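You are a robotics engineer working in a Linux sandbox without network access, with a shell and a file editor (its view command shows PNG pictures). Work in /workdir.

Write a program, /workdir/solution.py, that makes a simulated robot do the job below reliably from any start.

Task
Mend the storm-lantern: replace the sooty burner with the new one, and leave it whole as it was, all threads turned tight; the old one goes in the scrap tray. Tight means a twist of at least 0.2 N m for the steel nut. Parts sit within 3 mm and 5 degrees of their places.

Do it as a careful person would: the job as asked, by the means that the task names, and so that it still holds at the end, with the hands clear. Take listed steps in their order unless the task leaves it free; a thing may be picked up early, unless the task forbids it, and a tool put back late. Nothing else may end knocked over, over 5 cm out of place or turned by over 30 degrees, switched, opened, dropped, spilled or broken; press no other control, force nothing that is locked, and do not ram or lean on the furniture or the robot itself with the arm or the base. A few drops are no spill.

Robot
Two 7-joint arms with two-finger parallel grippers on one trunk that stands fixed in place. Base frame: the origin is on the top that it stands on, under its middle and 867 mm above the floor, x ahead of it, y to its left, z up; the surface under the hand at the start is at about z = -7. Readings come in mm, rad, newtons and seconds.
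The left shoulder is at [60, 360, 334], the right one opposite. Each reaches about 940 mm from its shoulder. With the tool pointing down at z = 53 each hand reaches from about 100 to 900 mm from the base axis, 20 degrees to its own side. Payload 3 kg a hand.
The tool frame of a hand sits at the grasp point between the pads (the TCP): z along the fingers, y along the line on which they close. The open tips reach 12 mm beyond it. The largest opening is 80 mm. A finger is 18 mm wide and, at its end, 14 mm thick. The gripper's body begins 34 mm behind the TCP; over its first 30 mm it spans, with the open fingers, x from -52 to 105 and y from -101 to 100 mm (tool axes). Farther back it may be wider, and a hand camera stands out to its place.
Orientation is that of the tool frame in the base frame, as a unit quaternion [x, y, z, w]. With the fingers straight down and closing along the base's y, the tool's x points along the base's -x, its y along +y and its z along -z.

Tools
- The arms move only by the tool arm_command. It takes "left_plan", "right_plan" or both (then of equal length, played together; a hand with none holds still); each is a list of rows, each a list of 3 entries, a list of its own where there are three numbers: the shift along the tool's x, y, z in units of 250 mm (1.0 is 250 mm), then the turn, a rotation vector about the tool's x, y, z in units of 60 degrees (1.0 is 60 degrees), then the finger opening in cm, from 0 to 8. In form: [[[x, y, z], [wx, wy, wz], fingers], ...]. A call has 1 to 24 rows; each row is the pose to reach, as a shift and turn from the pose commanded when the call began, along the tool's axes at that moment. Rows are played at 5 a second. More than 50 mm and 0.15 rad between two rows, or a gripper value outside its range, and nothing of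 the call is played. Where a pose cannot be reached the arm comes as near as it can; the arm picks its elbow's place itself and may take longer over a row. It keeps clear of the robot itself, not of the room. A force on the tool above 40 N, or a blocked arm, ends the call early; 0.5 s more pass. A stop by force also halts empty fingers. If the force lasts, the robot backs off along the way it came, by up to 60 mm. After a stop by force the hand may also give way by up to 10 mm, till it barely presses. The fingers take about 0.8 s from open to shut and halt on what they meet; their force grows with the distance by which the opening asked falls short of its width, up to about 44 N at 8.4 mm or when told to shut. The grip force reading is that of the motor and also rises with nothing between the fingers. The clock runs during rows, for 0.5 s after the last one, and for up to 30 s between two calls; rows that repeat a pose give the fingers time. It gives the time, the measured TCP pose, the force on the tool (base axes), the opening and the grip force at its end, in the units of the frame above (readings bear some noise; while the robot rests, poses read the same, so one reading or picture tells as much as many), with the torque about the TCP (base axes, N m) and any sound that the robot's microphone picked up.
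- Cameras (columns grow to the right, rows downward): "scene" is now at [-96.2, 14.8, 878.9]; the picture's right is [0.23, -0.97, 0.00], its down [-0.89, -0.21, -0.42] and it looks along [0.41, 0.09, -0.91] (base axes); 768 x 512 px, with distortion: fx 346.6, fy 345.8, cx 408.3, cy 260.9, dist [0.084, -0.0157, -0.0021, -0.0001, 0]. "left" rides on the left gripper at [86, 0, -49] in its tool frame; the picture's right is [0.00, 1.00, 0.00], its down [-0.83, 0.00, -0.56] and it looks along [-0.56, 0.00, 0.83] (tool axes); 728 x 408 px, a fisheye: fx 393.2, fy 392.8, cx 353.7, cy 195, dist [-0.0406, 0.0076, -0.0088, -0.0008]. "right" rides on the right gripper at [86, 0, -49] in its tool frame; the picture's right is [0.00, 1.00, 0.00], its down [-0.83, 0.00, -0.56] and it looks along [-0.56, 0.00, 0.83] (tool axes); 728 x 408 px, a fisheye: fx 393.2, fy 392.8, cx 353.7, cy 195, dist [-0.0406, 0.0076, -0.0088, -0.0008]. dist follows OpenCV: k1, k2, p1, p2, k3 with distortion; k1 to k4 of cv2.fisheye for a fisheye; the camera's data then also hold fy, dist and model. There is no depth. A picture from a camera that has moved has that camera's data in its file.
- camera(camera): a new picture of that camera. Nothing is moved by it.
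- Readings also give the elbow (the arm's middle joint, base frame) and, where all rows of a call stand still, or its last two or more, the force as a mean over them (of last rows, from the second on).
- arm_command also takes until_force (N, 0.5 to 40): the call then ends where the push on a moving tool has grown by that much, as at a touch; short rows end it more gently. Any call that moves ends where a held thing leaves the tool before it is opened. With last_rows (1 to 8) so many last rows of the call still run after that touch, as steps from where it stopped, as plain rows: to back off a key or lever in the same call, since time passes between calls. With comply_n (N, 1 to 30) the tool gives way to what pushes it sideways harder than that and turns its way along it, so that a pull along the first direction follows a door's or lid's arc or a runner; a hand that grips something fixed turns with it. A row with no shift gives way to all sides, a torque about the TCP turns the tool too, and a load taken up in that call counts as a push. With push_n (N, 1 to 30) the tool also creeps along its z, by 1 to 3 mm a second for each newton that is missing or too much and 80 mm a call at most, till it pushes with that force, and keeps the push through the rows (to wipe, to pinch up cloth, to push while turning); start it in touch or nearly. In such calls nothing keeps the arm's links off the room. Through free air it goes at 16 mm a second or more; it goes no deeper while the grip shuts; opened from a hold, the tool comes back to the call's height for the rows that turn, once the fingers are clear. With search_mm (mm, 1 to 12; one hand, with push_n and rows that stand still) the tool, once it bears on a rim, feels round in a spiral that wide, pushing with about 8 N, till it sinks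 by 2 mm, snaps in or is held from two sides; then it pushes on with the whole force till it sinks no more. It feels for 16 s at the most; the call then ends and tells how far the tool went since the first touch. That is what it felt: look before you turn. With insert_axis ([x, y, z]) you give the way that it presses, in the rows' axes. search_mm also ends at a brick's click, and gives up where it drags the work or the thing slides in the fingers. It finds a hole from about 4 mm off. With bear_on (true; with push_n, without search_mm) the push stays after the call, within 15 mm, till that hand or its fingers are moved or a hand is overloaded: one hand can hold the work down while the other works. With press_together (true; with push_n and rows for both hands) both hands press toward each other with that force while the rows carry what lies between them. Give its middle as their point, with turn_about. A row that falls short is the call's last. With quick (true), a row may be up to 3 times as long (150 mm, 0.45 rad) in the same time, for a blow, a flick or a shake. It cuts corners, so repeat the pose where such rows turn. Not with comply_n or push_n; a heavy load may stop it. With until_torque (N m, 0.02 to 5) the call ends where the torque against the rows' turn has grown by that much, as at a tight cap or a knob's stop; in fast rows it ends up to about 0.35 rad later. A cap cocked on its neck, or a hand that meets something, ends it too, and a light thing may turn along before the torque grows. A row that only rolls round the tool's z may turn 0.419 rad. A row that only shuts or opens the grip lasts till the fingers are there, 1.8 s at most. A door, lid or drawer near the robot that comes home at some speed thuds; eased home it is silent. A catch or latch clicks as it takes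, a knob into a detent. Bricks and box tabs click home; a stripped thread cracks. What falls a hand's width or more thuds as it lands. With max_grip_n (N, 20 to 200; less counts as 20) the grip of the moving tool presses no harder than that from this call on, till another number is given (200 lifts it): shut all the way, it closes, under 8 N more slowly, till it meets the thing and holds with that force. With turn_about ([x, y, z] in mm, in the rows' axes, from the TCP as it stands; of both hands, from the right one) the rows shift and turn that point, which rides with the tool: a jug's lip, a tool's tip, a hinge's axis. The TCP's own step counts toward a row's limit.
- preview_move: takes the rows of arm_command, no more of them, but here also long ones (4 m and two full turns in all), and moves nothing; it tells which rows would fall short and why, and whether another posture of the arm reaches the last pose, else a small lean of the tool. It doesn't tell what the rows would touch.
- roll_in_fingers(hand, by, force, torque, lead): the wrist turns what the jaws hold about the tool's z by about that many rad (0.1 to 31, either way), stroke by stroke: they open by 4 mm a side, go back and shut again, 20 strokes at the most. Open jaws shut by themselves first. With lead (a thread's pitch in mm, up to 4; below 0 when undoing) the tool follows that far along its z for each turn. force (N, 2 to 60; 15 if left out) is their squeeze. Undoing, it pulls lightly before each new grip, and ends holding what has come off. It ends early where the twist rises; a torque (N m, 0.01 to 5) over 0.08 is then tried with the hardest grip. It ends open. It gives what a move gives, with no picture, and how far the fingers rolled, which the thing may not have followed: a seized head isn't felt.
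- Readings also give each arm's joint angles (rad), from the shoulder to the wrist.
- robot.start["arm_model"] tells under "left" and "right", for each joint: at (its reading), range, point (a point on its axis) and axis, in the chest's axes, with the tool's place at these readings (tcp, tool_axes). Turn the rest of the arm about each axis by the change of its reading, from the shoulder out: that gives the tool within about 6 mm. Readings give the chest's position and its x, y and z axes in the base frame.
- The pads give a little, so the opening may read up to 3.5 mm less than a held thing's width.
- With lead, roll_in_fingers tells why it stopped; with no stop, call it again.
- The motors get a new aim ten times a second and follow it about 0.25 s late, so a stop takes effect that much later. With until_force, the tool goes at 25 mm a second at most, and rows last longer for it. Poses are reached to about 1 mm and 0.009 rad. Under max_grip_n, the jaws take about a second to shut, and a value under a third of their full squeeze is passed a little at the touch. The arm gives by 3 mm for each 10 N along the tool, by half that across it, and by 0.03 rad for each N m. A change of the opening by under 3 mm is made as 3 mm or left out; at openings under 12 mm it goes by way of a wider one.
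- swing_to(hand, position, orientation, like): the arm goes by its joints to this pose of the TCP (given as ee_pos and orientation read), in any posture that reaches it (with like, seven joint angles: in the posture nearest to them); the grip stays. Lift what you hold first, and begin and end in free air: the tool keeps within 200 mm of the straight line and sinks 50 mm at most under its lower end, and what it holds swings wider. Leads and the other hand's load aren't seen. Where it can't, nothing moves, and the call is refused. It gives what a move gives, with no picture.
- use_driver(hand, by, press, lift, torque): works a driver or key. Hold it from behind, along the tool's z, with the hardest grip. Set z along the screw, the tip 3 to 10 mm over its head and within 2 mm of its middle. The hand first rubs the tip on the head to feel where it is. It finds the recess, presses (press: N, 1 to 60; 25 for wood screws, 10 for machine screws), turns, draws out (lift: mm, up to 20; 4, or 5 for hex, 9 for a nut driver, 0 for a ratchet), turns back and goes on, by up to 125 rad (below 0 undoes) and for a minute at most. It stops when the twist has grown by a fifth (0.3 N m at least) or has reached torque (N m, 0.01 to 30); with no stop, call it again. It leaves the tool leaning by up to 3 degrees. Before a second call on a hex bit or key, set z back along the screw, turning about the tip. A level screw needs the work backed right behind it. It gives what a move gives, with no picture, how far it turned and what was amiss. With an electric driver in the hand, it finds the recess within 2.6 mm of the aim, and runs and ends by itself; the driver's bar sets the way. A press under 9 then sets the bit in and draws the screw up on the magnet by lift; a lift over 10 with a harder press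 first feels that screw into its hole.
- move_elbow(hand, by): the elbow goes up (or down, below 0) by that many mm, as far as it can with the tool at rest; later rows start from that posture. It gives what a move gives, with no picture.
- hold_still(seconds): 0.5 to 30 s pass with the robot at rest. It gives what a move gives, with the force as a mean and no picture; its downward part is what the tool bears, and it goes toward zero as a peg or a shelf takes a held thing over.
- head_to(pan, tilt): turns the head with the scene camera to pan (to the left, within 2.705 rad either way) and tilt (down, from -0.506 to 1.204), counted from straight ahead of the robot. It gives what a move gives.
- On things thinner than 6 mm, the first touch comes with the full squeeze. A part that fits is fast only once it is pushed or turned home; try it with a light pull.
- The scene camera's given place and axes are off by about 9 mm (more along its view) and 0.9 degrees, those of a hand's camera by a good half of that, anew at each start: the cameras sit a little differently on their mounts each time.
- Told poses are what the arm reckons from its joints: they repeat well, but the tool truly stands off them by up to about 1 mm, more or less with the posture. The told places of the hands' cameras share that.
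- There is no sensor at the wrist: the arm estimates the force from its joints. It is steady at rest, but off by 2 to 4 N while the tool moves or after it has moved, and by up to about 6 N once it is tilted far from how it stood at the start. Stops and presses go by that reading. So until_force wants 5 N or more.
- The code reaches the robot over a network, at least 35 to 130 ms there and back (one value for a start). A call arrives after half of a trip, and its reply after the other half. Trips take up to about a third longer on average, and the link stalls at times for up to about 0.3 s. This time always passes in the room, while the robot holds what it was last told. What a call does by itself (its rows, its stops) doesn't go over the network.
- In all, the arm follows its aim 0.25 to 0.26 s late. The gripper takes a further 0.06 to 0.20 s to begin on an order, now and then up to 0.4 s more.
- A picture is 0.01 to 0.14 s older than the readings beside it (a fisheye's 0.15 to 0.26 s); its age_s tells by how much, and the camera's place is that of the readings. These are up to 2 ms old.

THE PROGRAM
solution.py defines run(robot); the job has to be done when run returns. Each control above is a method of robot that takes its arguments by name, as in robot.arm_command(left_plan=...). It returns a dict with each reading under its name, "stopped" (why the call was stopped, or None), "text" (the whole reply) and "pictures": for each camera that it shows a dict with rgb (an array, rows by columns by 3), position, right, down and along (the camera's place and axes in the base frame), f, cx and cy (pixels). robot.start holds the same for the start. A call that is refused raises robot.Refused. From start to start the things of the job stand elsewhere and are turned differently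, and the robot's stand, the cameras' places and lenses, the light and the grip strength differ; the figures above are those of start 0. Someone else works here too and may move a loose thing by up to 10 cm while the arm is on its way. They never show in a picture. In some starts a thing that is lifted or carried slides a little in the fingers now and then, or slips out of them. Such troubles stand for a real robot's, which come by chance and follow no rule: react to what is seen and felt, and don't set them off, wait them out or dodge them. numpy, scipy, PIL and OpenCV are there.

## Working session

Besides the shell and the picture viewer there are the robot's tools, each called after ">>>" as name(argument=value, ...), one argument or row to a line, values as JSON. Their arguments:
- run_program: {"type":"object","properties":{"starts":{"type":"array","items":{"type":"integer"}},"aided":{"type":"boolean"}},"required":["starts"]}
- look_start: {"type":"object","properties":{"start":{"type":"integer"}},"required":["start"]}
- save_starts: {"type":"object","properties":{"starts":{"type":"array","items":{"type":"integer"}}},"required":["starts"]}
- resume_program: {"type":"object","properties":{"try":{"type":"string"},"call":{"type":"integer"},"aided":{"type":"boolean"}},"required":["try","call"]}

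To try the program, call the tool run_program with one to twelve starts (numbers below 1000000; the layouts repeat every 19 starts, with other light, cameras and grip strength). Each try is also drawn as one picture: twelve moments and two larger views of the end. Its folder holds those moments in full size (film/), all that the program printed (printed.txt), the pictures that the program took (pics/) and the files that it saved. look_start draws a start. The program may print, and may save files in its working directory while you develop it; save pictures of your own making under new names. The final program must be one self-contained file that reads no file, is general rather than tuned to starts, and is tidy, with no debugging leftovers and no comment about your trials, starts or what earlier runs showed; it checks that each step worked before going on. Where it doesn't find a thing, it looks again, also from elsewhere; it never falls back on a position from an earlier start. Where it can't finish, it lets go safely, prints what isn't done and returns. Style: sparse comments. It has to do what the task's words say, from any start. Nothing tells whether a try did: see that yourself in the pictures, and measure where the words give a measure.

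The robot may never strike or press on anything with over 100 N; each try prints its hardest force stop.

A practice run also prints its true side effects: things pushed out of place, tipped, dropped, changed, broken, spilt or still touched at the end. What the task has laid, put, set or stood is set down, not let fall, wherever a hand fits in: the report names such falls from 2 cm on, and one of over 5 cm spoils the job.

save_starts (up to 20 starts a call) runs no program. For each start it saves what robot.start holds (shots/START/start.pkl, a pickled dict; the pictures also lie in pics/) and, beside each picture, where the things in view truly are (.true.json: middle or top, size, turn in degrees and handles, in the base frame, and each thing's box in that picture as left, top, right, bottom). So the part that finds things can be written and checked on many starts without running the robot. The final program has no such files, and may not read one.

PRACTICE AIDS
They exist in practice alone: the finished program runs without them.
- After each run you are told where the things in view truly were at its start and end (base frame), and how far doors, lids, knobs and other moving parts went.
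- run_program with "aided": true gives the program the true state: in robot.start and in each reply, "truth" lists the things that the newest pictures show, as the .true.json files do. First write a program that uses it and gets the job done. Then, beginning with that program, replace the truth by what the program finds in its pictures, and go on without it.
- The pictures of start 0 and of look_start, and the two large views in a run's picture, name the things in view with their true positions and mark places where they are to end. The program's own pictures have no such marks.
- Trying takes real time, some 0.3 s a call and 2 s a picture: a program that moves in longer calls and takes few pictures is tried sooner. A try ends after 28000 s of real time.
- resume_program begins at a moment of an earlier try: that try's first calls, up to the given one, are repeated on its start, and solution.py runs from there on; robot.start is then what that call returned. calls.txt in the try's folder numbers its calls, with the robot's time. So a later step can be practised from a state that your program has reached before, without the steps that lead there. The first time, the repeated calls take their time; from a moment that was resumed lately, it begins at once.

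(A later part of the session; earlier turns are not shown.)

View /workdir/v/sc0.png

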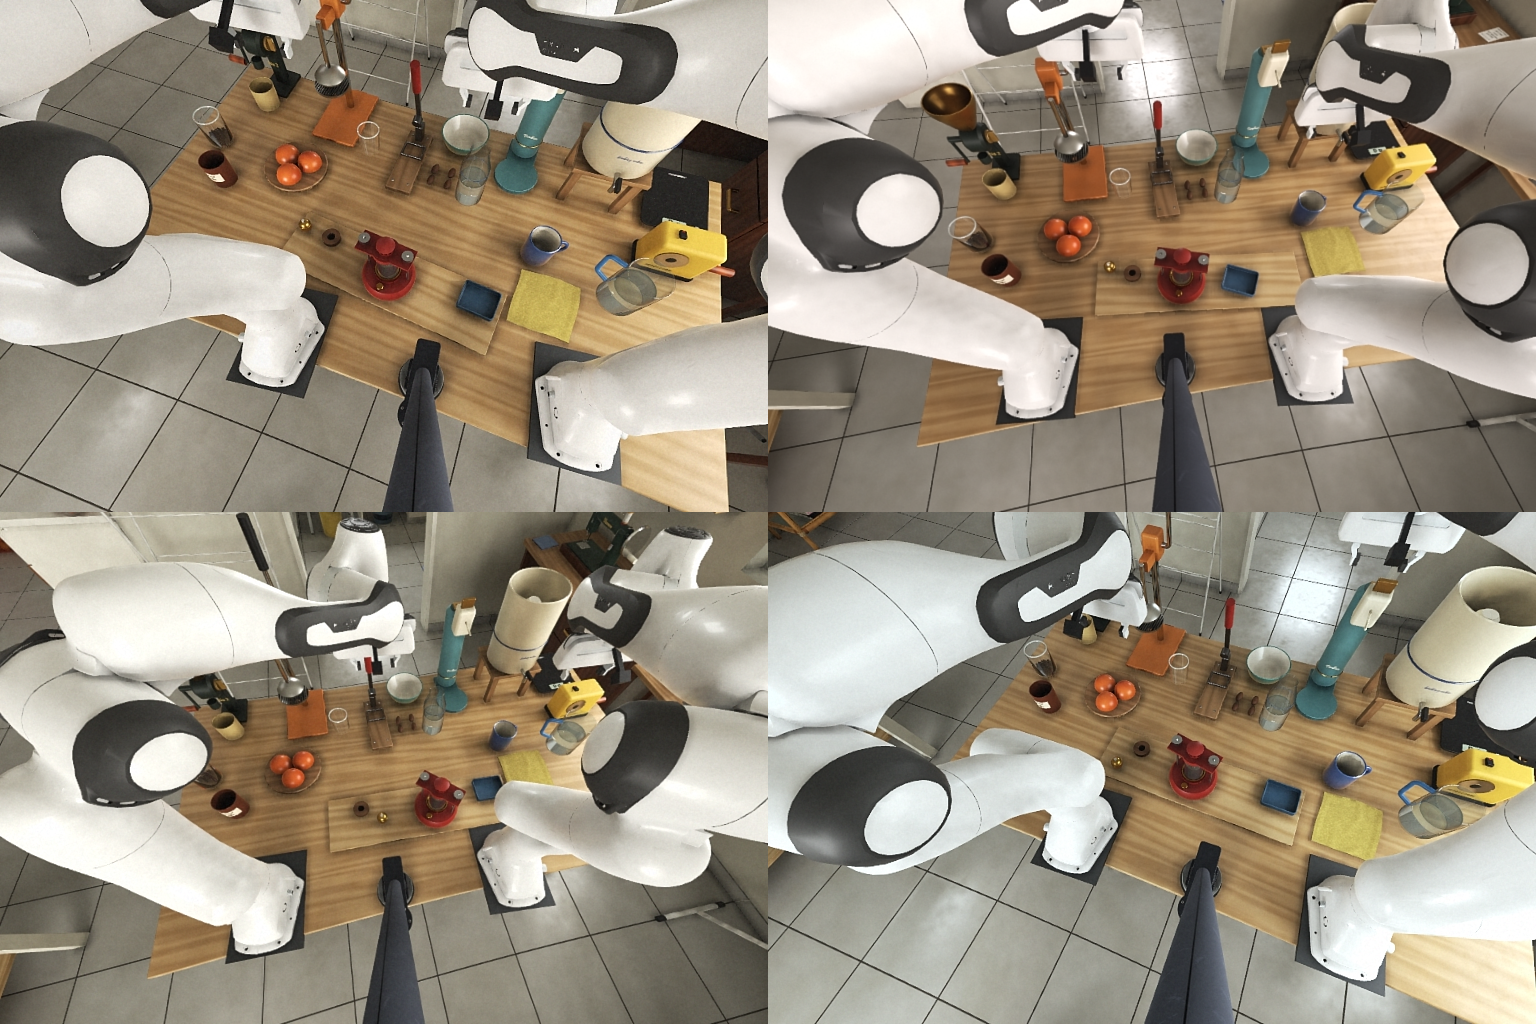

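View /workdir/v/sc2.png

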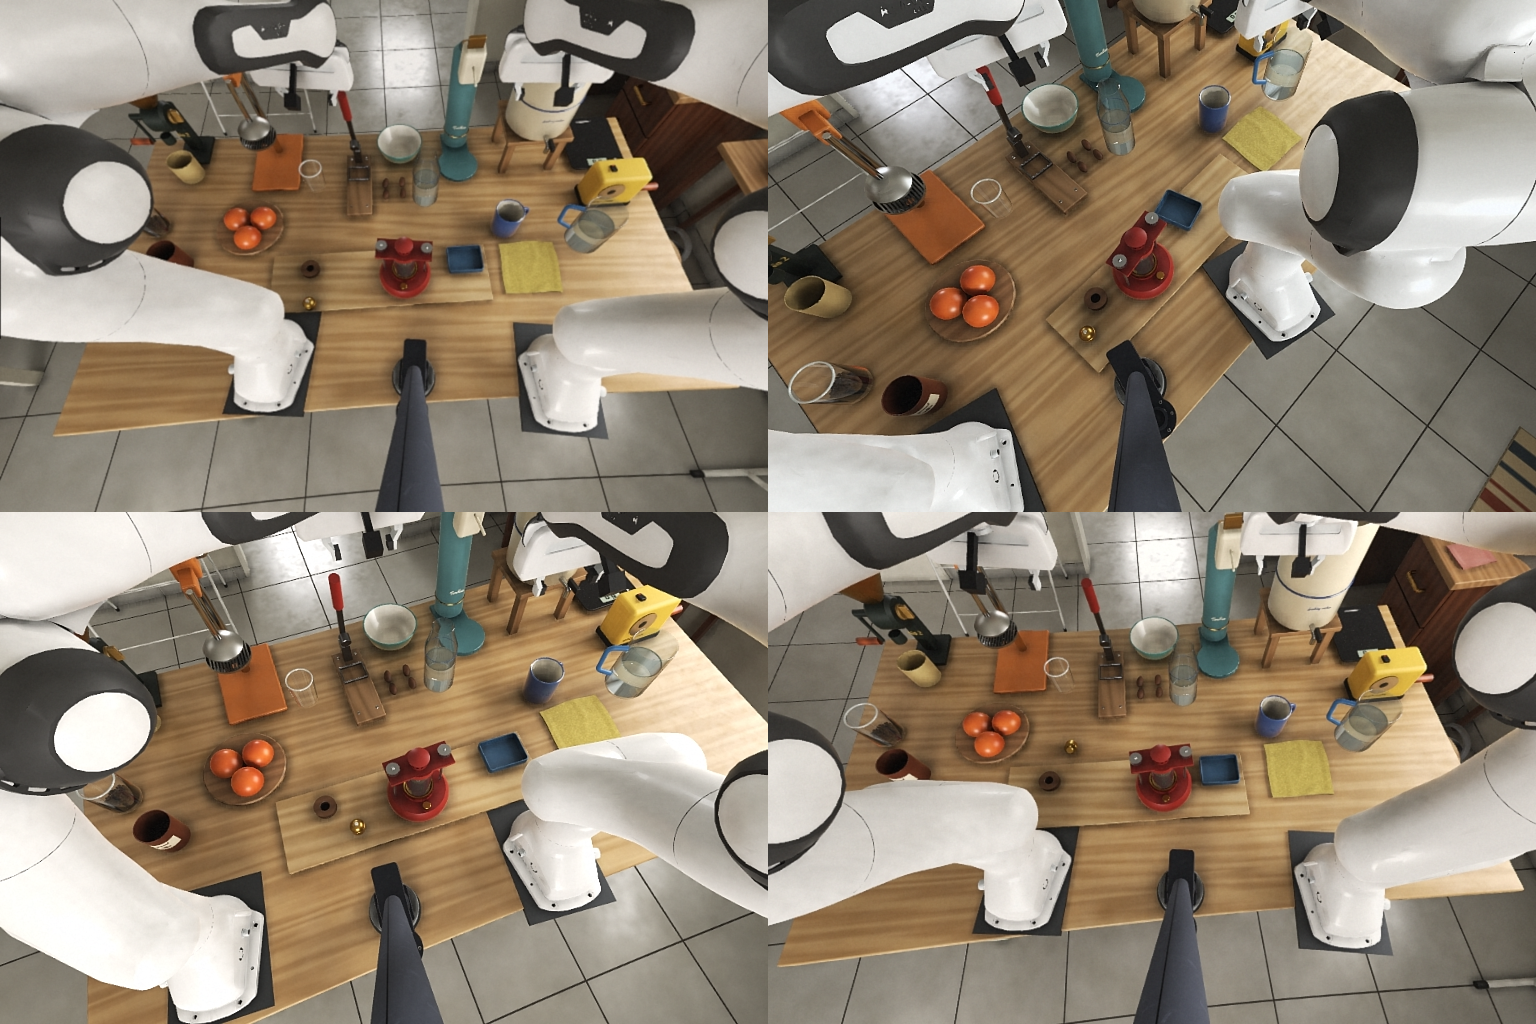

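```bash
cd /workdir && python3 -c "
import json,glob
for s in range(19):
    t=json.load(open(f'shots/{s}/pics/000_scene.true.json'))['things']
    print(s,[x for x in t if x['name']=='new burner'])
names={}
for f in sorted(glob.glob('shots/*/pics/*.true.json')):
    for x in json.load(open(f))['things']:
        names.setdefault(x['name'],(f,x))
for k,(f,x) in names.items(): print(f.split('/')[1],k,x.get('centre'),x.get('size'),x.get('foot_top_z'))
"
python3 -c "
from PIL import Image
import json
W=Image.new('RGB',(1500,1200))
for s in range(19):
    t=json.load(open(f'shots/{s}/pics/000_scene.true.json'))['things']
    b=[x for x in t if x['name']=='new burner'][0].get('box')
    if not b: continue
    cx,cy=(b[0]+b[2])//2,(b[1]+b[3])//2
    W.paste(Image.open(f'shots/{s}/pics/000_scene.png').crop((cx-30,cy-30,cx+30,cy+30)).resize((300,300),Image.BICUBIC),((s%5)*300,(s//5)*300))
W.save('v/b.png')
"
```

```text
0 [{'name': 'new burner', 'centre': [333.0, 411.0, 25.0], 'size': [34.0, 34.0, 46.0], 'yaw': -168.0, 'tilt': 0, 'foot_top_z': [2.0, 48.0], 'box': [299, 218, 312, 231]}]
1 [{'name': 'new burner', 'centre': [302.0, 185.0, 29.0], 'size': [34.0, 34.0, 46.0], 'yaw': -39.0, 'tilt': 0, 'foot_top_z': [6.0, 52.0], 'box': [336, 261, 348, 273]}]
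2 [{'name': 'new burner', 'centre': [218.0, 16.0, 28.0], 'size': [34.0, 34.0, 46.0], 'yaw': 145.0, 'tilt': 0, 'foot_top_z': [5.0, 51.0], 'box': [377, 300, 387, 311]}]
3 [{'name': 'new burner', 'centre': [243.0, 342.0, 24.0], 'size': [34.0, 34.0, 46.0], 'yaw': -178.0, 'tilt': 0, 'foot_top_z': [1.0, 47.0], 'box': [343, 244, 355, 257]}]
4 [{'name': 'new burner', 'centre': [189.0, 366.0, 28.0], 'size': [34.0, 34.0, 46.0], 'yaw': -163.0, 'tilt': 0, 'foot_top_z': [5.0, 51.0]}]
5 [{'name': 'new burner', 'centre': [182.0, 175.0, 30.0], 'size': [34.0, 34.0, 46.0], 'yaw': 65.0, 'tilt': 0, 'foot_top_z': [7.0, 53.0], 'box': [343, 294, 354, 306]}]
6 [{'name': 'new burner', 'centre': [214.0, 108.0, 29.0], 'size': [34.0, 34.0, 46.0], 'yaw': 67.0, 'tilt': 0, 'foot_top_z': [6.0, 52.0], 'box': [324, 313, 337, 326]}]
7 [{'name': 'new burner', 'centre': [169.0, -20.0, 27.0], 'size': [34.0, 34.0, 46.0], 'yaw': -67.0, 'tilt': 0, 'foot_top_z': [4.0, 50.0], 'box': [373, 295, 385, 308]}]
8 [{'name': 'new burner', 'centre': [171.0, 290.0, 29.0], 'size': [34.0, 34.0, 46.0], 'yaw': 152.0, 'tilt': 0, 'foot_top_z': [6.0, 52.0], 'box': [302, 296, 317, 311]}]
9 [{'name': 'new burner', 'centre': [150.0, 46.0, 25.0], 'size': [34.0, 34.0, 46.0], 'yaw': -78.0, 'tilt': 0, 'foot_top_z': [2.0, 48.0], 'box': [311, 325, 328, 342]}]
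10 [{'name': 'new burner', 'centre': [189.0, 36.0, 31.0], 'size': [34.0, 34.0, 46.0], 'yaw': 93.0, 'tilt': 0, 'foot_top_z': [8.0, 54.0], 'box': [350, 307, 366, 323]}]
11 [{'name': 'new burner', 'centre': [366.0, 315.0, 12.0], 'size': [34.0, 34.0, 46.0], 'yaw': -12.0, 'tilt': 121, 'foot_top_z': [-16.0, 41.0], 'box': [295, 228, 310, 242]}]
12 [{'name': 'new burner', 'centre': [188.0, 38.0, 28.0], 'size': [34.0, 34.0, 46.0], 'yaw': 54.0, 'tilt': 0, 'foot_top_z': [5.0, 51.0], 'box': [339, 301, 355, 317]}]
13 [{'name': 'new burner', 'centre': [170.0, 165.0, 30.0], 'size': [34.0, 34.0, 46.0], 'yaw': 41.0, 'tilt': 0, 'foot_top_z': [7.0, 53.0], 'box': [308, 349, 323, 365]}]
14 [{'name': 'new burner', 'centre': [266.0, 148.0, 26.0], 'size': [34.0, 34.0, 46.0], 'yaw': -173.0, 'tilt': 0, 'foot_top_z': [3.0, 49.0], 'box': [360, 262, 372, 273]}]
15 [{'name': 'new burner', 'centre': [366.0, 363.0, 7.0], 'size': [34.0, 34.0, 46.0], 'yaw': 18.0, 'tilt': 121, 'foot_top_z': [-21.0, 36.0], 'box': [297, 239, 312, 254]}]
16 [{'name': 'new burner', 'centre': [438.0, 532.0, 21.0], 'size': [34.0, 34.0, 46.0], 'yaw': -75.0, 'tilt': 0, 'foot_top_z': [-2.0, 44.0], 'box': [343, 210, 353, 222]}]
17 [{'name': 'new burner', 'centre': [220.0, 317.0, 27.0], 'size': [34.0, 34.0, 46.0], 'yaw': 8.0, 'tilt': 0, 'foot_top_z': [4.0, 50.0], 'box': [280, 277, 296, 292]}]
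18 [{'name': 'new burner', 'centre': [279.0, 414.0, 31.0], 'size': [34.0, 34.0, 46.0], 'yaw': -107.0, 'tilt': 0, 'foot_top_z': [8.0, 54.0], 'box': [289, 247, 302, 259]}]
0 red lantern tank [242.0, 142.0, 95.0] [144.0, 144.0, 185.0] [2.0, 187.0]
0 new burner [333.0, 411.0, 25.0] [34.0, 34.0, 46.0] [2.0, 48.0]
0 glass chimney [242.0, 142.0, 106.0] [56.0, 55.0, 110.0] [51.0, 161.0]
0 red lantern hood [242.0, 142.0, 175.0] [138.0, 66.0, 43.0] [153.0, 196.0]
0 steel nut [253.0, 196.0, 175.0] [27.0, 27.0, 15.0] [167.0, 182.0]
0 sooty burner [242.0, 142.0, 64.0] [34.0, 34.0, 46.0] [41.0, 87.0]
0 scrap None [94.0, 74.0] None
0 soda maker head [711.0, -162.0, 319.0] None None
0 soda bottle [560.0, -25.0, 93.0] [80.0, 76.0, 200.0] [-7.0, 193.0]
0 gas button [765.0, -168.0, 327.0] None None
0 nut cracker lever [696.0, 171.0, 199.0] None None
0 pressing cup [742.0, 438.0, 194.0] None None
0 soda maker [703.0, -161.0, 158.0] [132.0, 206.0, 330.0] [-7.0, 323.0]
0 pecan [582.0, 43.0, 3.0] [38.0, 21.0, 21.0] [-7.0, 14.0]
0 filter tap [532.0, -364.0, 180.0] None None
1 filter top [754.0, -526.0, 347.0] [184.0, 184.0, 110.0] [292.0, 402.0]
1 mug [472.0, -463.0, 43.0] [118.0, 78.0, 92.0] [-3.0, 89.0]
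10 scrap tray [282.0, -346.0, 19.0] [100.0, 80.0, 22.0] [8.0, 30.0]
11 filter crock [731.0, -303.0, 216.0] [184.0, 230.0, 150.0] [141.0, 291.0]
11 filter stand [761.0, -299.0, 69.0] [190.0, 175.0, 145.0] [-4.0, 141.0]
12 wiping cloth [395.0, -579.0, -1.0] None None
12 tumbler [611.0, 105.0, 39.0] [68.0, 65.0, 85.0] [-4.0, 82.0]
15 porridge bowl [750.0, -4.0, 21.0] [150.0, 150.0, 59.0] [-9.0, 50.0]
15 orange half [459.0, 480.0, 22.0] [74.0, 74.0, 37.0] [4.0, 41.0]
15 coffee caddy [396.0, 663.0, 34.0] [72.0, 68.0, 85.0] [-9.0, 76.0]
2 water jug [432.0, -660.0, 71.0] [147.0, 95.0, 150.0] [-4.0, 146.0]
2 wind-up lamp switch [577.0, -740.0, 129.0] None None
7 nut cracker [586.0, 3.0, 32.0] [80.0, 240.0, 75.0] [-5.0, 70.0]
```

View /workdir/v/b.png

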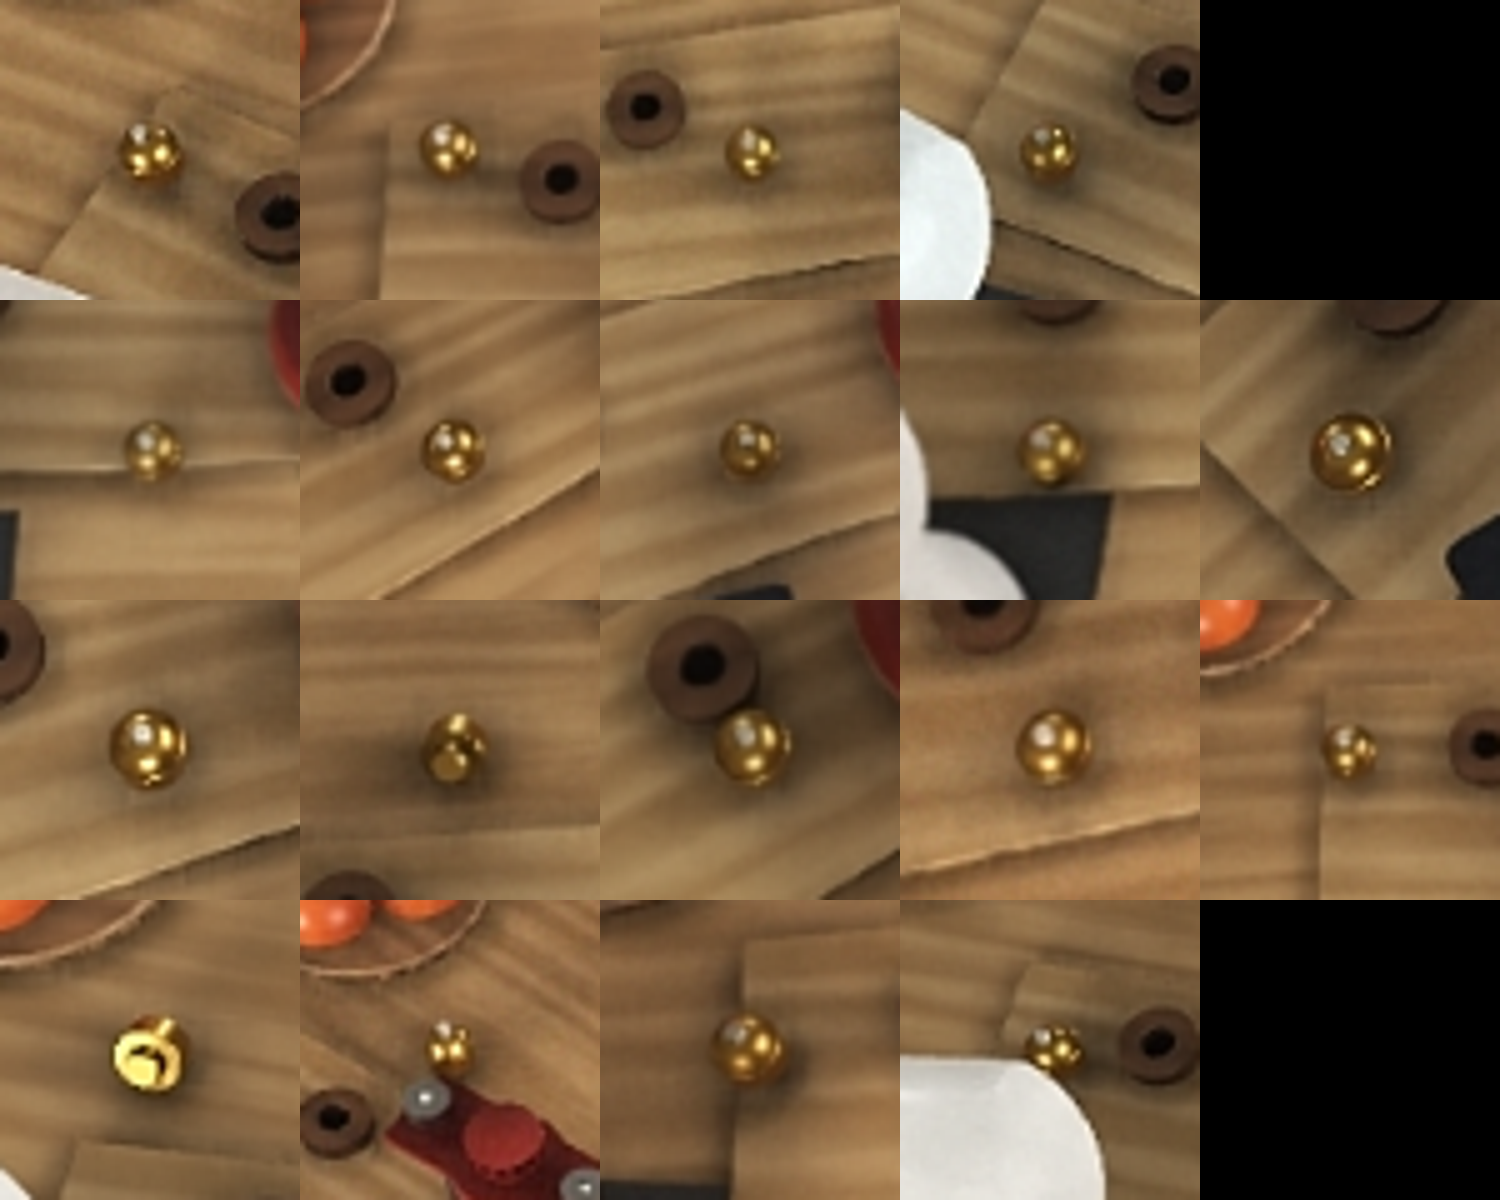

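View /workdir/v/sc4.png

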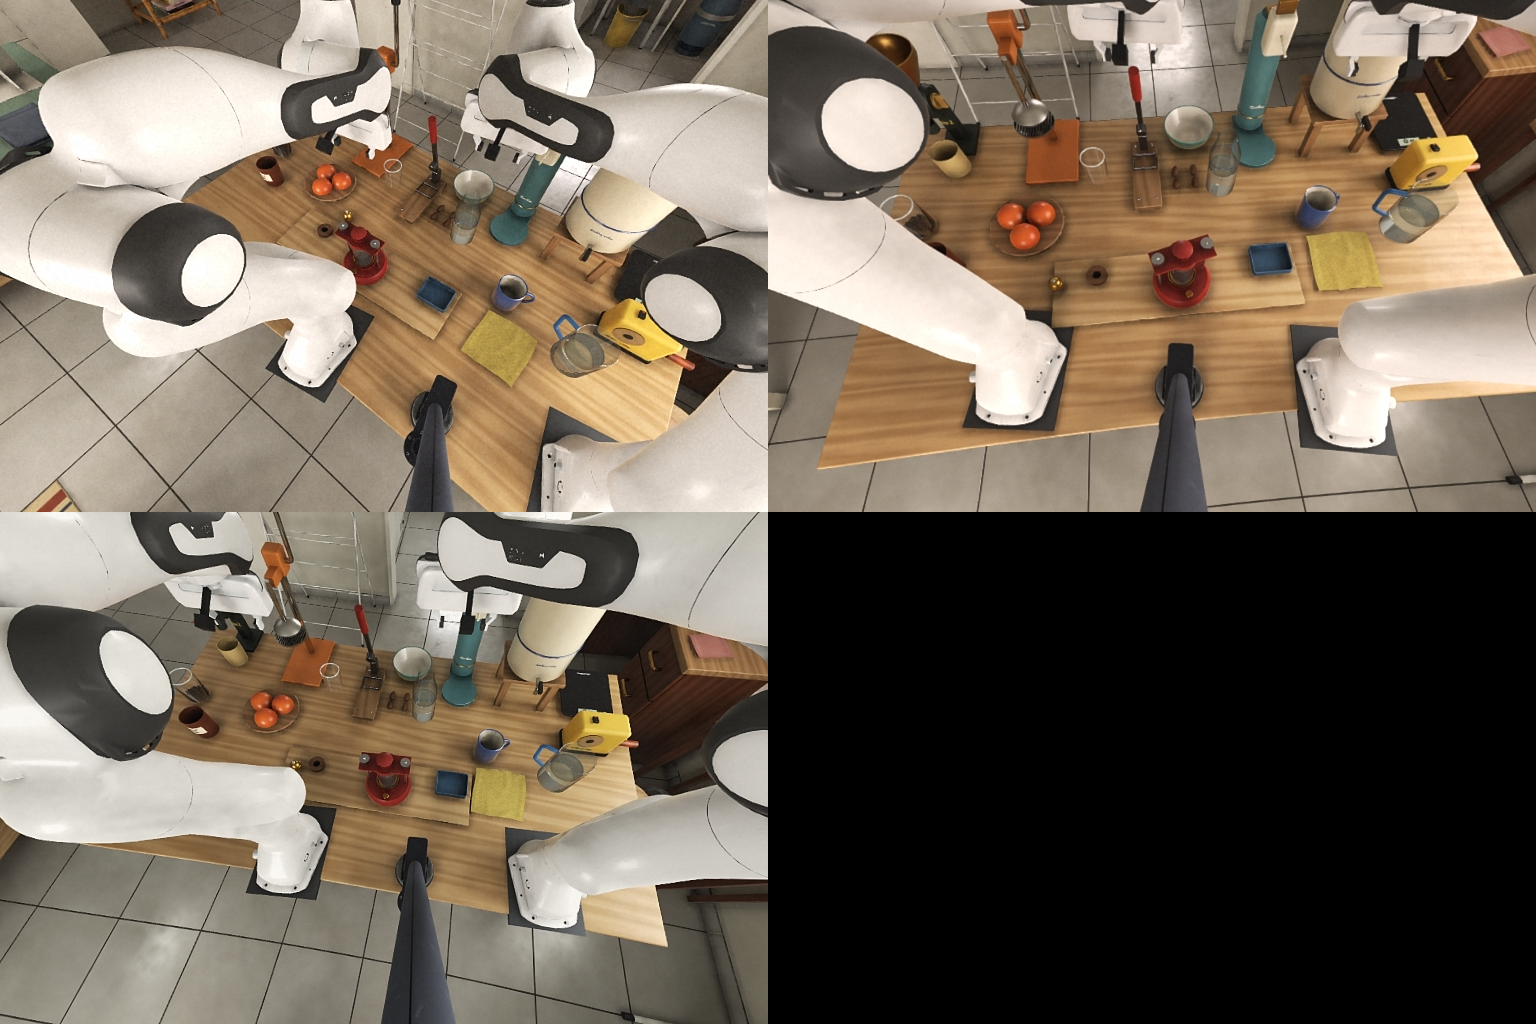

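```bash
cd /workdir && mkdir -p dev && cat > dev/lib0.py <<'E'
import numpy as np, cv2, pickle
from scipy.spatial.transform import Rotation as Rot, Slerp
np.set_printoptions(precision=2, suppress=True, linewidth=200)
CAM = np.array([86., 0, -49]); LOOK = np.array([-0.562, 0, 0.827])
def down(yaw, pitch=0):
    return Rot.from_euler('z', yaw, degrees=True) * Rot.from_quat([0, 1, 0, 0]) * Rot.from_euler('y', pitch, degrees=True)
class Arm:
    def __init__(s, robot, side):
        s.r, s.side = robot, side
        s.take(robot.start); s.sync(); s.g = 8.0 if s.width > 70 else s.width/10
    def take(s, rep):
        s.rep = rep
        s.p = np.array(rep[s.side + '_ee_pos']); s.R = Rot.from_quat(rep[s.side + '_orientation'])
        s.width = rep[s.side + '_grip_width']; s.f = np.array(rep[s.side + '_wrist_force']); s.t = np.array(rep[s.side + '_ft_torque'])
        s.q = np.array(rep[s.side + '_joint angles'])
        return rep
    def sync(s): s.cp, s.cR = s.p.copy(), s.R
    def yaw(s):
        x = s.R.apply([-1,0,0]); return np.degrees(np.arctan2(x[1],x[0]))
    def show(s, tag=''):
        print(tag, s.side, 't', s.rep['clock'], 'p', s.p, 'err', s.p - s.cp, 'rerr', np.degrees((s.R * s.cR.inv()).as_rotvec()), 'yaw %.1f'%s.yaw(), 'w', s.width, 'gf', s.rep[s.side+'_finger_force'], 'f', s.f, 'tq', s.t, 'stop', s.rep['stopped'])
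    def move(s, p=None, R=None, g=None, step=40., rstep=0.14, hold=0, **kw):
        p = s.cp if p is None else np.array(p, float); R = s.cR if R is None else R
        if g is not None: s.g = g / 10
        rv = (s.cR.inv() * R).as_rotvec()
        n = int(max(1, np.ceil(np.linalg.norm(p - s.cp) / step), np.ceil(np.linalg.norm(rv) / rstep)))
        p0, R0 = s.cp, s.cR
        poses = [(p0 + (p - p0) * i / n, R0 * Rot.from_rotvec(rv * i / n)) for i in range(1, n + 1)]
        poses += [poses[-1]] * hold
        while poses:
            ch, poses = poses[:20], poses[20:]
            rows = [[(s.cR.inv().apply(a - s.cp) / 250).tolist(), ((s.cR.inv() * b).as_rotvec() / (np.pi / 3)).tolist(), s.g] for a, b in ch]
            rep = s.take(s.r.arm_command(**{s.side + '_plan': rows}, **kw))
            if rep['stopped']:
                s.show('STOP'); s.sync(); return rep
            s.cp, s.cR = ch[-1]
        s.show('mv')
        return rep
    def look(s, target, yaw, dist, pitch=0):
        R = down(yaw, pitch)
        s.move(np.array(target) - R.apply(CAM + LOOK * dist), R, hold=1)
        return s.pic()
    def pic(s):
        rep = s.r.camera(camera=s.side)
        s.last = rep
        return rep['pictures'][s.side]
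def thing(rep, name):
    return [t for t in rep['truth'] if t['name'] == name]
E
cat > dev/e1.py <<'E'
def run(robot):
    print(robot.start.keys()); print(type(robot.start['truth']), robot.start['truth'][:2] if isinstance(robot.start['truth'],list) else robot.start['truth'].keys())
    print([a for a in dir(robot) if not a.startswith('_')])
    L, R = Arm(robot, 'left'), Arm(robot, 'right')
    c = np.array(thing(robot.start, 'red lantern tank')[0]['centre'])
    b = np.array(thing(robot.start, 'new burner')[0]['centre'])
    R.look(c + [0, 0, 60], 0, 230)
    print(R.rep['text']); print(R.rep.keys(), R.rep['pictures'].keys()); print(R.last['text'], R.last.keys())
    R.look(c + [0, 0, 60], 70, 230)
    R.look(c + [0, 0, 60], 150, 230)
    R.look(c + [0, 0, 10], 150, 260, -20)
    R.look(c + [0, 0, 60], 90, 300)
    R.move([400,-400,400], down(0))
    L.look(b, 0, 150)
    L.look(b, 0, 120, -15)
    L.look(b, -60, 170)
    print(robot.preview_move(left_plan=[[[0,0,0],[0,0,3],8]]))
E
cat dev/lib0.py dev/e1.py > solution.py
```

```text
(no output)
```

>>> run_program(
  starts=[1],
  aided=true,
)

```text
start 1: the program ran to its end; ended at 25 s after 18 calls; force stops 0; side effects: none; picture: runs/002_start1/film.png
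truly, at the start (base frame, mm): red lantern tank middle [248.0, -30.0, 99.0], turned -102.0 degrees; new burner middle [302.0, 185.0, 29.0], turned -39.0 degrees; glass chimney middle [248.0, -30.0, 110.0], turned -102.0 degrees; red lantern hood middle [248.0, -30.0, 179.0], turned -102.0 degrees; steel nut middle [259.0, 24.0, 179.0], turned -102.0 degrees; steel nut middle [237.0, -84.0, 179.0], turned -102.0 degrees; sooty burner middle [248.0, -30.0, 68.0], turned -102.0 degrees; scrap top [240.0, -207.0, 10.0], turned -110.0 degrees; filter tap middle [615.0, -541.0, 185.0], turned to 0.0 degrees (shut 0.0, open 90.0); nut cracker lever middle [660.0, 17.0, 204.0], turned to -75.0 degrees (shut -75.0, open 4.0); soda maker head middle [746.0, -306.0, 323.0], turned to 80.0 degrees (shut 0.0, open 80.0); pressing cup middle [647.0, 287.0, 199.0], slid to 82.0 (shut 0.0, open 82.0); filter top middle [754.0, -526.0, 347.0], turned -84.0 degrees; mug middle [472.0, -463.0, 43.0], turned -64.0 degrees; soda bottle middle [569.0, -204.0, 97.0], turned -84.0 degrees; gas button middle [801.0, -300.0, 332.0], slid to -0.0 (shut 0.0, open 5.0)
truly, at the end (base frame, mm): red lantern tank middle [248.0, -30.0, 99.0], turned -102.0 degrees; new burner middle [302.0, 185.0, 29.0], turned -39.0 degrees; glass chimney middle [248.0, -30.0, 110.0], turned -102.0 degrees; red lantern hood middle [248.0, -30.0, 179.0], turned -102.0 degrees; steel nut middle [259.0, 24.0, 179.0], turned -102.0 degrees; steel nut middle [237.0, -84.0, 179.0], turned -102.0 degrees; sooty burner middle [248.0, -30.0, 68.0], turned -102.0 degrees; scrap top [240.0, -207.0, 10.0], turned -110.0 degrees; burner stand middle [282.0, 117.0, 14.0], turned -90.0 degrees; orange half middle [389.0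, 320.0, 28.0], turned -84.0 degrees; orange half middle [458.0, 289.0, 28.0], turned -84.0 degrees; round serving board middle [432.0, 324.0, 4.0], turned -84.0 degrees; orange half middle [450.0, 364.0, 28.0], turned -84.0 degrees; lantern work board middle [247.0, -82.0, 2.0], turned -90.0 degrees; tumbler middle [601.0, 151.0, 40.0], turned -84.0 degrees; filter tap middle [615.0, -541.0, 185.0], turned to 0.0 degrees (shut 0.0, open 90.0)
truly, parts that move: filter tap turns from 0 (shut) to 90 (open) degrees: 0 at the start, 0 to 0 on the way, 0 at the end; nut cracker lever turns from -75 (shut) to 4 (open) degrees: -75 at the start, -75 to -75 on the way, -75 at the end; soda maker head turns from 0 (shut) to 80 (open) degrees: 80 at the start, 80 to 80 on the way, 80 at the end; pressing cup slides from 0 (shut) to 82 (open) mm: 82 at the start, 82 to 82 on the way, 82 at the end; gas button slides from 0 (shut) to 5 (open) mm: -0 at the start, -0 to -0 on the way, -0 at the end
s at the shoulder); short by 3.0 mm and 0.279 rad; another posture of the arm reaches the last pose)', 'left hand would fall short': 'row 1 (row 1: joint 4, 7 at its end (1 is at the shoulder); short by 3.0 mm and 0.279 rad; another posture of the arm reaches the last pose)', 'truth': [{'name': 'red lantern tank', 'centre': [248.0, -30.0, 99.0], 'size': [144.0, 144.0, 185.0], 'yaw': -102.0, 'tilt': 0, 'foot_top_z': [6.0, 192.0]}, {'name': 'new burner', 'centre': [302.0, 185.0, 29.0], 'size': [34.0, 34.0, 46.0], 'yaw': -39.0, 'tilt': 0, 'foot_top_z': [6.0, 52.0]}, {'name': 'glass chimney', 'centre': [248.0, -30.0, 110.0], 'size': [56.0, 55.0, 110.0], 'yaw': -102.0, 'tilt': 0, 'foot_top_z': [55.0, 165.0]}, {'name': 'red lantern hood', 'centre': [248.0, -30.0, 179.0], 'size': [138.0, 66.0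, 43.0], 'yaw': -102.0, 'tilt': 0, 'foot_top_z': [158.0, 201.0]}, {'name': 'steel nut', 'centre': [259.0, 24.0, 179.0], 'size': [27.0, 27.0, 15.0], 'yaw': -102.0, 'tilt': 0, 'foot_top_z': [172.0, 187.0]}, {'name': 'steel nut', 'centre': [237.0, -84.0, 179.0], 'size': [27.0, 27.0, 15.0], 'yaw': -102.0, 'tilt': 0, 'foot_top_z': [172.0, 187.0]}, {'name': 'sooty burner', 'centre': [248.0, -30.0, 68.0], 'size': [34.0, 34.0, 46.0], 'yaw': -102.0, 'tilt': 0, 'foot_top_z': [45.0, 91.0]}, {'name': 'scrap', 'top': [240.0, -207.0, 10.0], 'size': [94.0, 74.0], 'yaw': -110.0}, {'name': 'burner stand', 'centre': [282.0, 117.0, 14.0], 'size': [52.0, 52.0, 14.0], 'yaw': -90.0, 'tilt': 0, 'foot_top_z': [6.0, 21.0]}, {'name': 'orange half', 'centre': [389.0, 320.0, 28.0], 'size': [74.0, 74.0, 37.0], 'yaw': -84.0, 'tilt': 0, 'foot_top_z': [10.0, 47.0]}, {'name': 'orange half', 'centre': [458.0, 289.0, 28.0], 'size': [74.0, 74.0, 37.0], 'yaw': -84.0, 'tilt': 0, 'foot_top_z': [10.0, 47.0]}, {'name': 'round serving board', 'centre': [432.0, 324.0, 4.0], 'size': [196.0, 196.0, 12.0], 'yaw': -84.0, 'tilt': 0, 'foot_top_z': [-3.0, 10.0]}, {'name': 'orange half', 'centre': [450.0, 364.0, 28.0], 'size': [74.0, 74.0, 37.0], 'yaw': -84.0, 'tilt': 0, 'foot_top_z': [10.0, 47.0]}, {'name': 'lantern work board', 'centre': [247.0, -82.0, 2.0], 'size': [620.0, 176.0, 9.0], 'yaw': -90.0, 'tilt': 0, 'foot_top_z': [-3.0, 6.0]}, {'name': 'coffee caddy', 'centre': [298.0, 491.0, 40.0], 'size': [72.0, 68.0, 85.0], 'yaw': -84.0, 'tilt': 0, 'foot_top_z': [-3.0, 82.0]}, {'name': 'tumbler', 'centre': [601.0, 151.0, 40.0], 'size': [68.0, 65.0, 85.0], 'yaw': -84.0, 'tilt': 0, 'foot_top_z': [-3.0, 83.0]}], 'pictures': {}}
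```

```bash
cd /workdir && ls runs/002_start1 runs/002_start1/pics; cut -c1-600 runs/002_start1/printed.txt; cat runs/002_start1/calls.txt | cut -c1-200
```

```text
runs/002_start1:
calls.txt
film
film.png
pics
printed.txt
solution.py

runs/002_start1/pics:
000_left.json
000_left.png
000_right.json
000_right.png
000_scene.json
000_scene.png
002_right.json
002_right.png
005_right.json
005_right.png
007_right.json
007_right.png
009_right.json
009_right.png
012_right.json
012_right.png
016_left.json
016_left.png
018_left.json
018_left.png
021_left.json
021_left.png
dict_keys(['stopped', 'text', 'clock', 'left_ee_pos', 'left_orientation', 'left_wrist_force', 'left_ft_torque', 'left_grip_width', 'left_finger_force', 'left_joint angles', 'left_elbow', 'right_ee_pos', 'right_orientation', 'right_wrist_force', 'right_ft_torque', 'right_grip_width', 'right_finger_force', 'right_joint angles', 'right_elbow', 'chest position', 'chest axes', 'head pan, tilt', 'truth', 'pictures', 'arm_model'])
<class 'list'> [{'name': 'red lantern tank', 'centre': [248.0, -30.0, 99.0], 'size': [144.0, 144.0, 185.0], 'yaw': -102.0, 'tilt': 0, 'foot_top_z': [6.0, 192.0]}, {'name': 'new burner', 'centre': [302.0, 185.0, 29.0], 'size': [34.0, 34.0, 46.0], 'yaw': -39.0, 'tilt': 0, 'foot_top_z': [6.0, 52.0]}]
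['Refused', 'start']
mv right t 3.2 p [204.1 -29.7 299.8] err [-0.64  0.3  -0.41] rerr [-0.  0.  0.] yaw 0.0 w 80.0 gf 0.1 f [-1.3  0.9 -0.3] tq [-0.08  0.04 -0.05] stop None
clock: 3.2
left_ee_pos: [561.7, 133.7, 450.4]
left_orientation: [-0.001, 1.0, 0.0, 0.0]
left_wrist_force: [-0.1, 0.1, -0.2]
left_ft_torque: [-0.01, 0.0, 0.0]
left_grip_width: 80.0
left_finger_force: 0.0
left_joint angles: [0.353, -0.04, 0.07, 1.812, 0.003, 1.37, 0.424]
left_elbow: [123.2, 331.0, 653.0]
right_ee_pos: [204.1, -29.7, 299.8]
right_orientation: [0.0, 1.0, 0.0, 0.0]
right_wrist_force: [-1.3, 0.9, -0.3]
right_ft_torque: [-0.08, 0.04, -0.05]
right_grip_width: 80.0
right_finger_force: 0.1
right_joint angles: [0.414, -0.716, 0.71, 2.67, 0.499, 1.107, 0.75]
right_elbow: [-108.1, -374.9, 613.0]
right joints allow a turn about the tool's z of: [1.745, -5.76]
chest position: [0.1, 0.3, 334.0]
chest axes: [[1.0, 0.0, 0.0], [0.0, 1.0, 0.0], [0.0, 0.0, 1.0]]
head pan, tilt: [-0.059, 1.14]
dict_keys(['stopped', 'text', 'clock', 'left_ee_pos', 'left_orientation', 'left_wrist_force', 'left_ft_torque', 'left_grip_width', 'left_finger_force', 'left_joint angles', 'left_elbow', 'right_ee_pos', 'right_orientation', 'right_wrist_force', 'right_ft_torque', 'right_grip_width', 'right_finger_force', 'right_joint angles', 'right_elbow', "right joints allow a turn about the tool's z of", 'chest position', 'chest axes', 'head pan, tilt', 'truth', 'pictures']) dict_keys([])
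taken dict_keys(['stopped', 'text', 'taken', 'truth', 'pictures'])
mv right t 5.9 p [233.3 -70.7 300.1] err [ 0.1  -0.05 -0.11] rerr [ 0.22  0.29 -0.04] yaw 70.0 w 80.0 gf 0.0 f [ 0.3  1.7 -0.6] tq [-0.17  0.14  0.15] stop None
mv right t 8.8 p [285.8 -51.7 299.9] err [ 0.34 -0.07 -0.31] rerr [-0.22  0.06  0.09] yaw 150.1 w 80.0 gf 0.0 f [0.3 0.4 0.2] tq [-0.01  0.01 -0.17] stop None
mv right t 10.3 p [346.1 -86.4 244.7] err [-0.    0.24  0.25] rerr [ 0.1   0.01 -0.15] yaw 149.9 w 80.0 gf 0.0 f [-0.6  0.6 -0.9] tq [-0.03  0.06  0.16] stop None
mv right t 12.8 p [ 248.  -113.1  357.8] err [ 0.  -0.5 -0.3] rerr [-0.24  0.08 -0.32] yaw 89.7 w 80.0 gf 0.0 f [ 1.1  0.6 -1.3] tq [-0.08  0.26 -0.02] stop None
mv right t 15.9 p [ 399.8 -400.5  399.6] err [-0.2 -0.5 -0.4] rerr [ 0.11  0.11 -0.46] yaw -0.5 w 80.0 gf 0.0 f [-1.   0.9 -0.5] tq [-0.1  -0.07 -0.01] stop None
mv left t 18.9 p [303.5 184.9 104. ] err [-0.2  -0.1  -0.05] rerr [0.   0.   0.11] yaw 0.1 w 80.0 gf 0.1 f [-1.5  0.9  0.1] tq [-0.18 -0.13 -0.05] stop None
mv left t 22.1 p [307.4 184.6  82.2] err [ 0.48 -0.4  -0.13] rerr [ 0.13 -0.06 -0.1 ] yaw -0.1 w 80.0 gf 0.1 f [-0.9  0.3 -0.1] tq [-0.15  0.01  0.04] stop None
mv left t 24.6 p [297.2 192.9 120.6] err [-0.03 -0.36  0.01] rerr [-0.26  0.02 -0.  ] yaw -60.0 w 80.0 gf 0.1 f [0.1 0.6 1.2] tq [-0.02  0.01 -0.08] stop None
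{'stopped': None, 'text': 'left hand would fall short: row 1 (row 1: joint 4, 7 at its end (1 is at the shoulder); short by 3.0 mm and 0.279 rad; another posture of the arm reaches the last pose)', 'left hand would fall short': 'row 1 (row 1: joint 4, 7 at its end (1 is at the shoulder); short by 3.0 mm and 0.279 rad; another posture of the arm reaches the last pose)', 'truth': [{'name': 'red lantern tank', 'centre': [248.0, -30.0, 99.0], 'size': [144.0, 144.0, 185.0], 'yaw': -102.0, 'tilt': 0, 'foot_top_z': [6.0, 192.0]}, {'name': 'new burner', 'centre': [302.0, 185.0, 29.0], 'size': [34.0, 3
1 3.2 s arm_command
2 3.3 s camera
3 5.9 s arm_command
4 6.0 s camera
5 8.8 s arm_command
6 8.9 s camera
7 10.3 s arm_command
8 10.4 s camera
9 12.8 s arm_command
10 12.9 s camera
11 15.9 s arm_command
12 18.9 s arm_command
13 19.0 s camera
14 22.1 s arm_command
15 22.2 s camera
16 24.6 s arm_command
17 24.7 s camera
18 24.8 s preview_move
```

View /workdir/runs/002_start1/film.png

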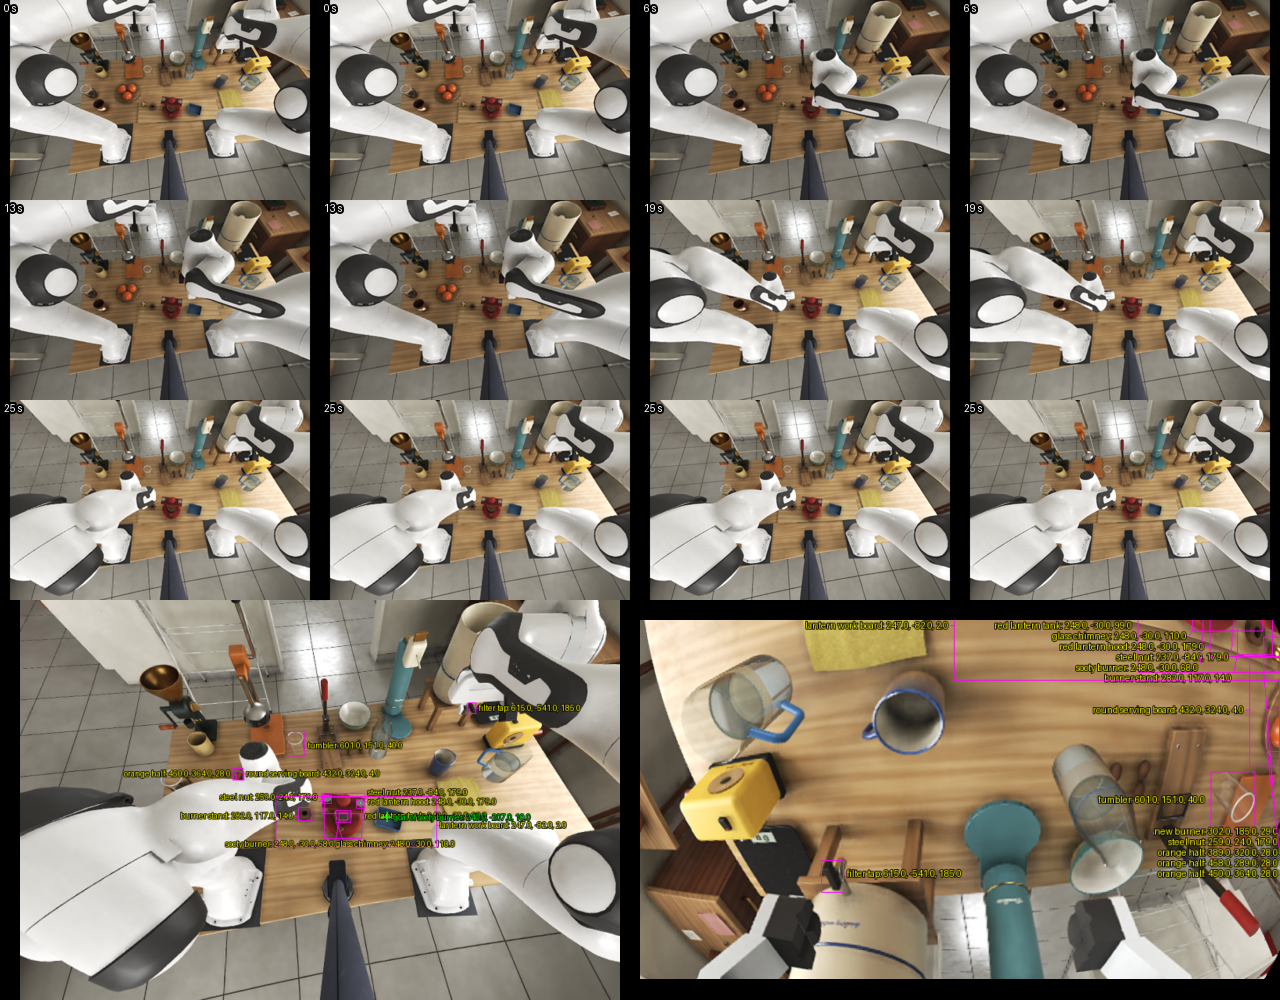

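```bash
cd /workdir && cat > mont.py <<'E'
import sys
from PIL import Image, ImageDraw
out=sys.argv[1]; cols=int(sys.argv[2]); sc=float(sys.argv[3]); fs=sys.argv[4:]
ims=[]
for f in fs:
    im=Image.open(f).convert('RGB')
    if im.size==(728,408) and 'nr' not in out: im=im.rotate(180)
    im=im.resize((int(im.width*sc),int(im.height*sc)),Image.LANCZOS)
    ImageDraw.Draw(im).text((3,3),'/'.join(f.split('/')[-3:]),fill=(255,255,0)); ims.append(im)
w=max(i.width for i in ims);h=max(i.height for i in ims)
W=Image.new('RGB',(w*cols,h*((len(ims)+cols-1)//cols)))
for k,i in enumerate(ims): W.paste(i,((k%cols)*w,(k//cols)*h))
W.save(out)
E
python3 mont.py v/a.png 2 1 runs/002_start1/pics/0{02,05,07,09,12}_right.png runs/002_start1/pics/0{16,18,21}_left.png
```

```text
(no output)
```

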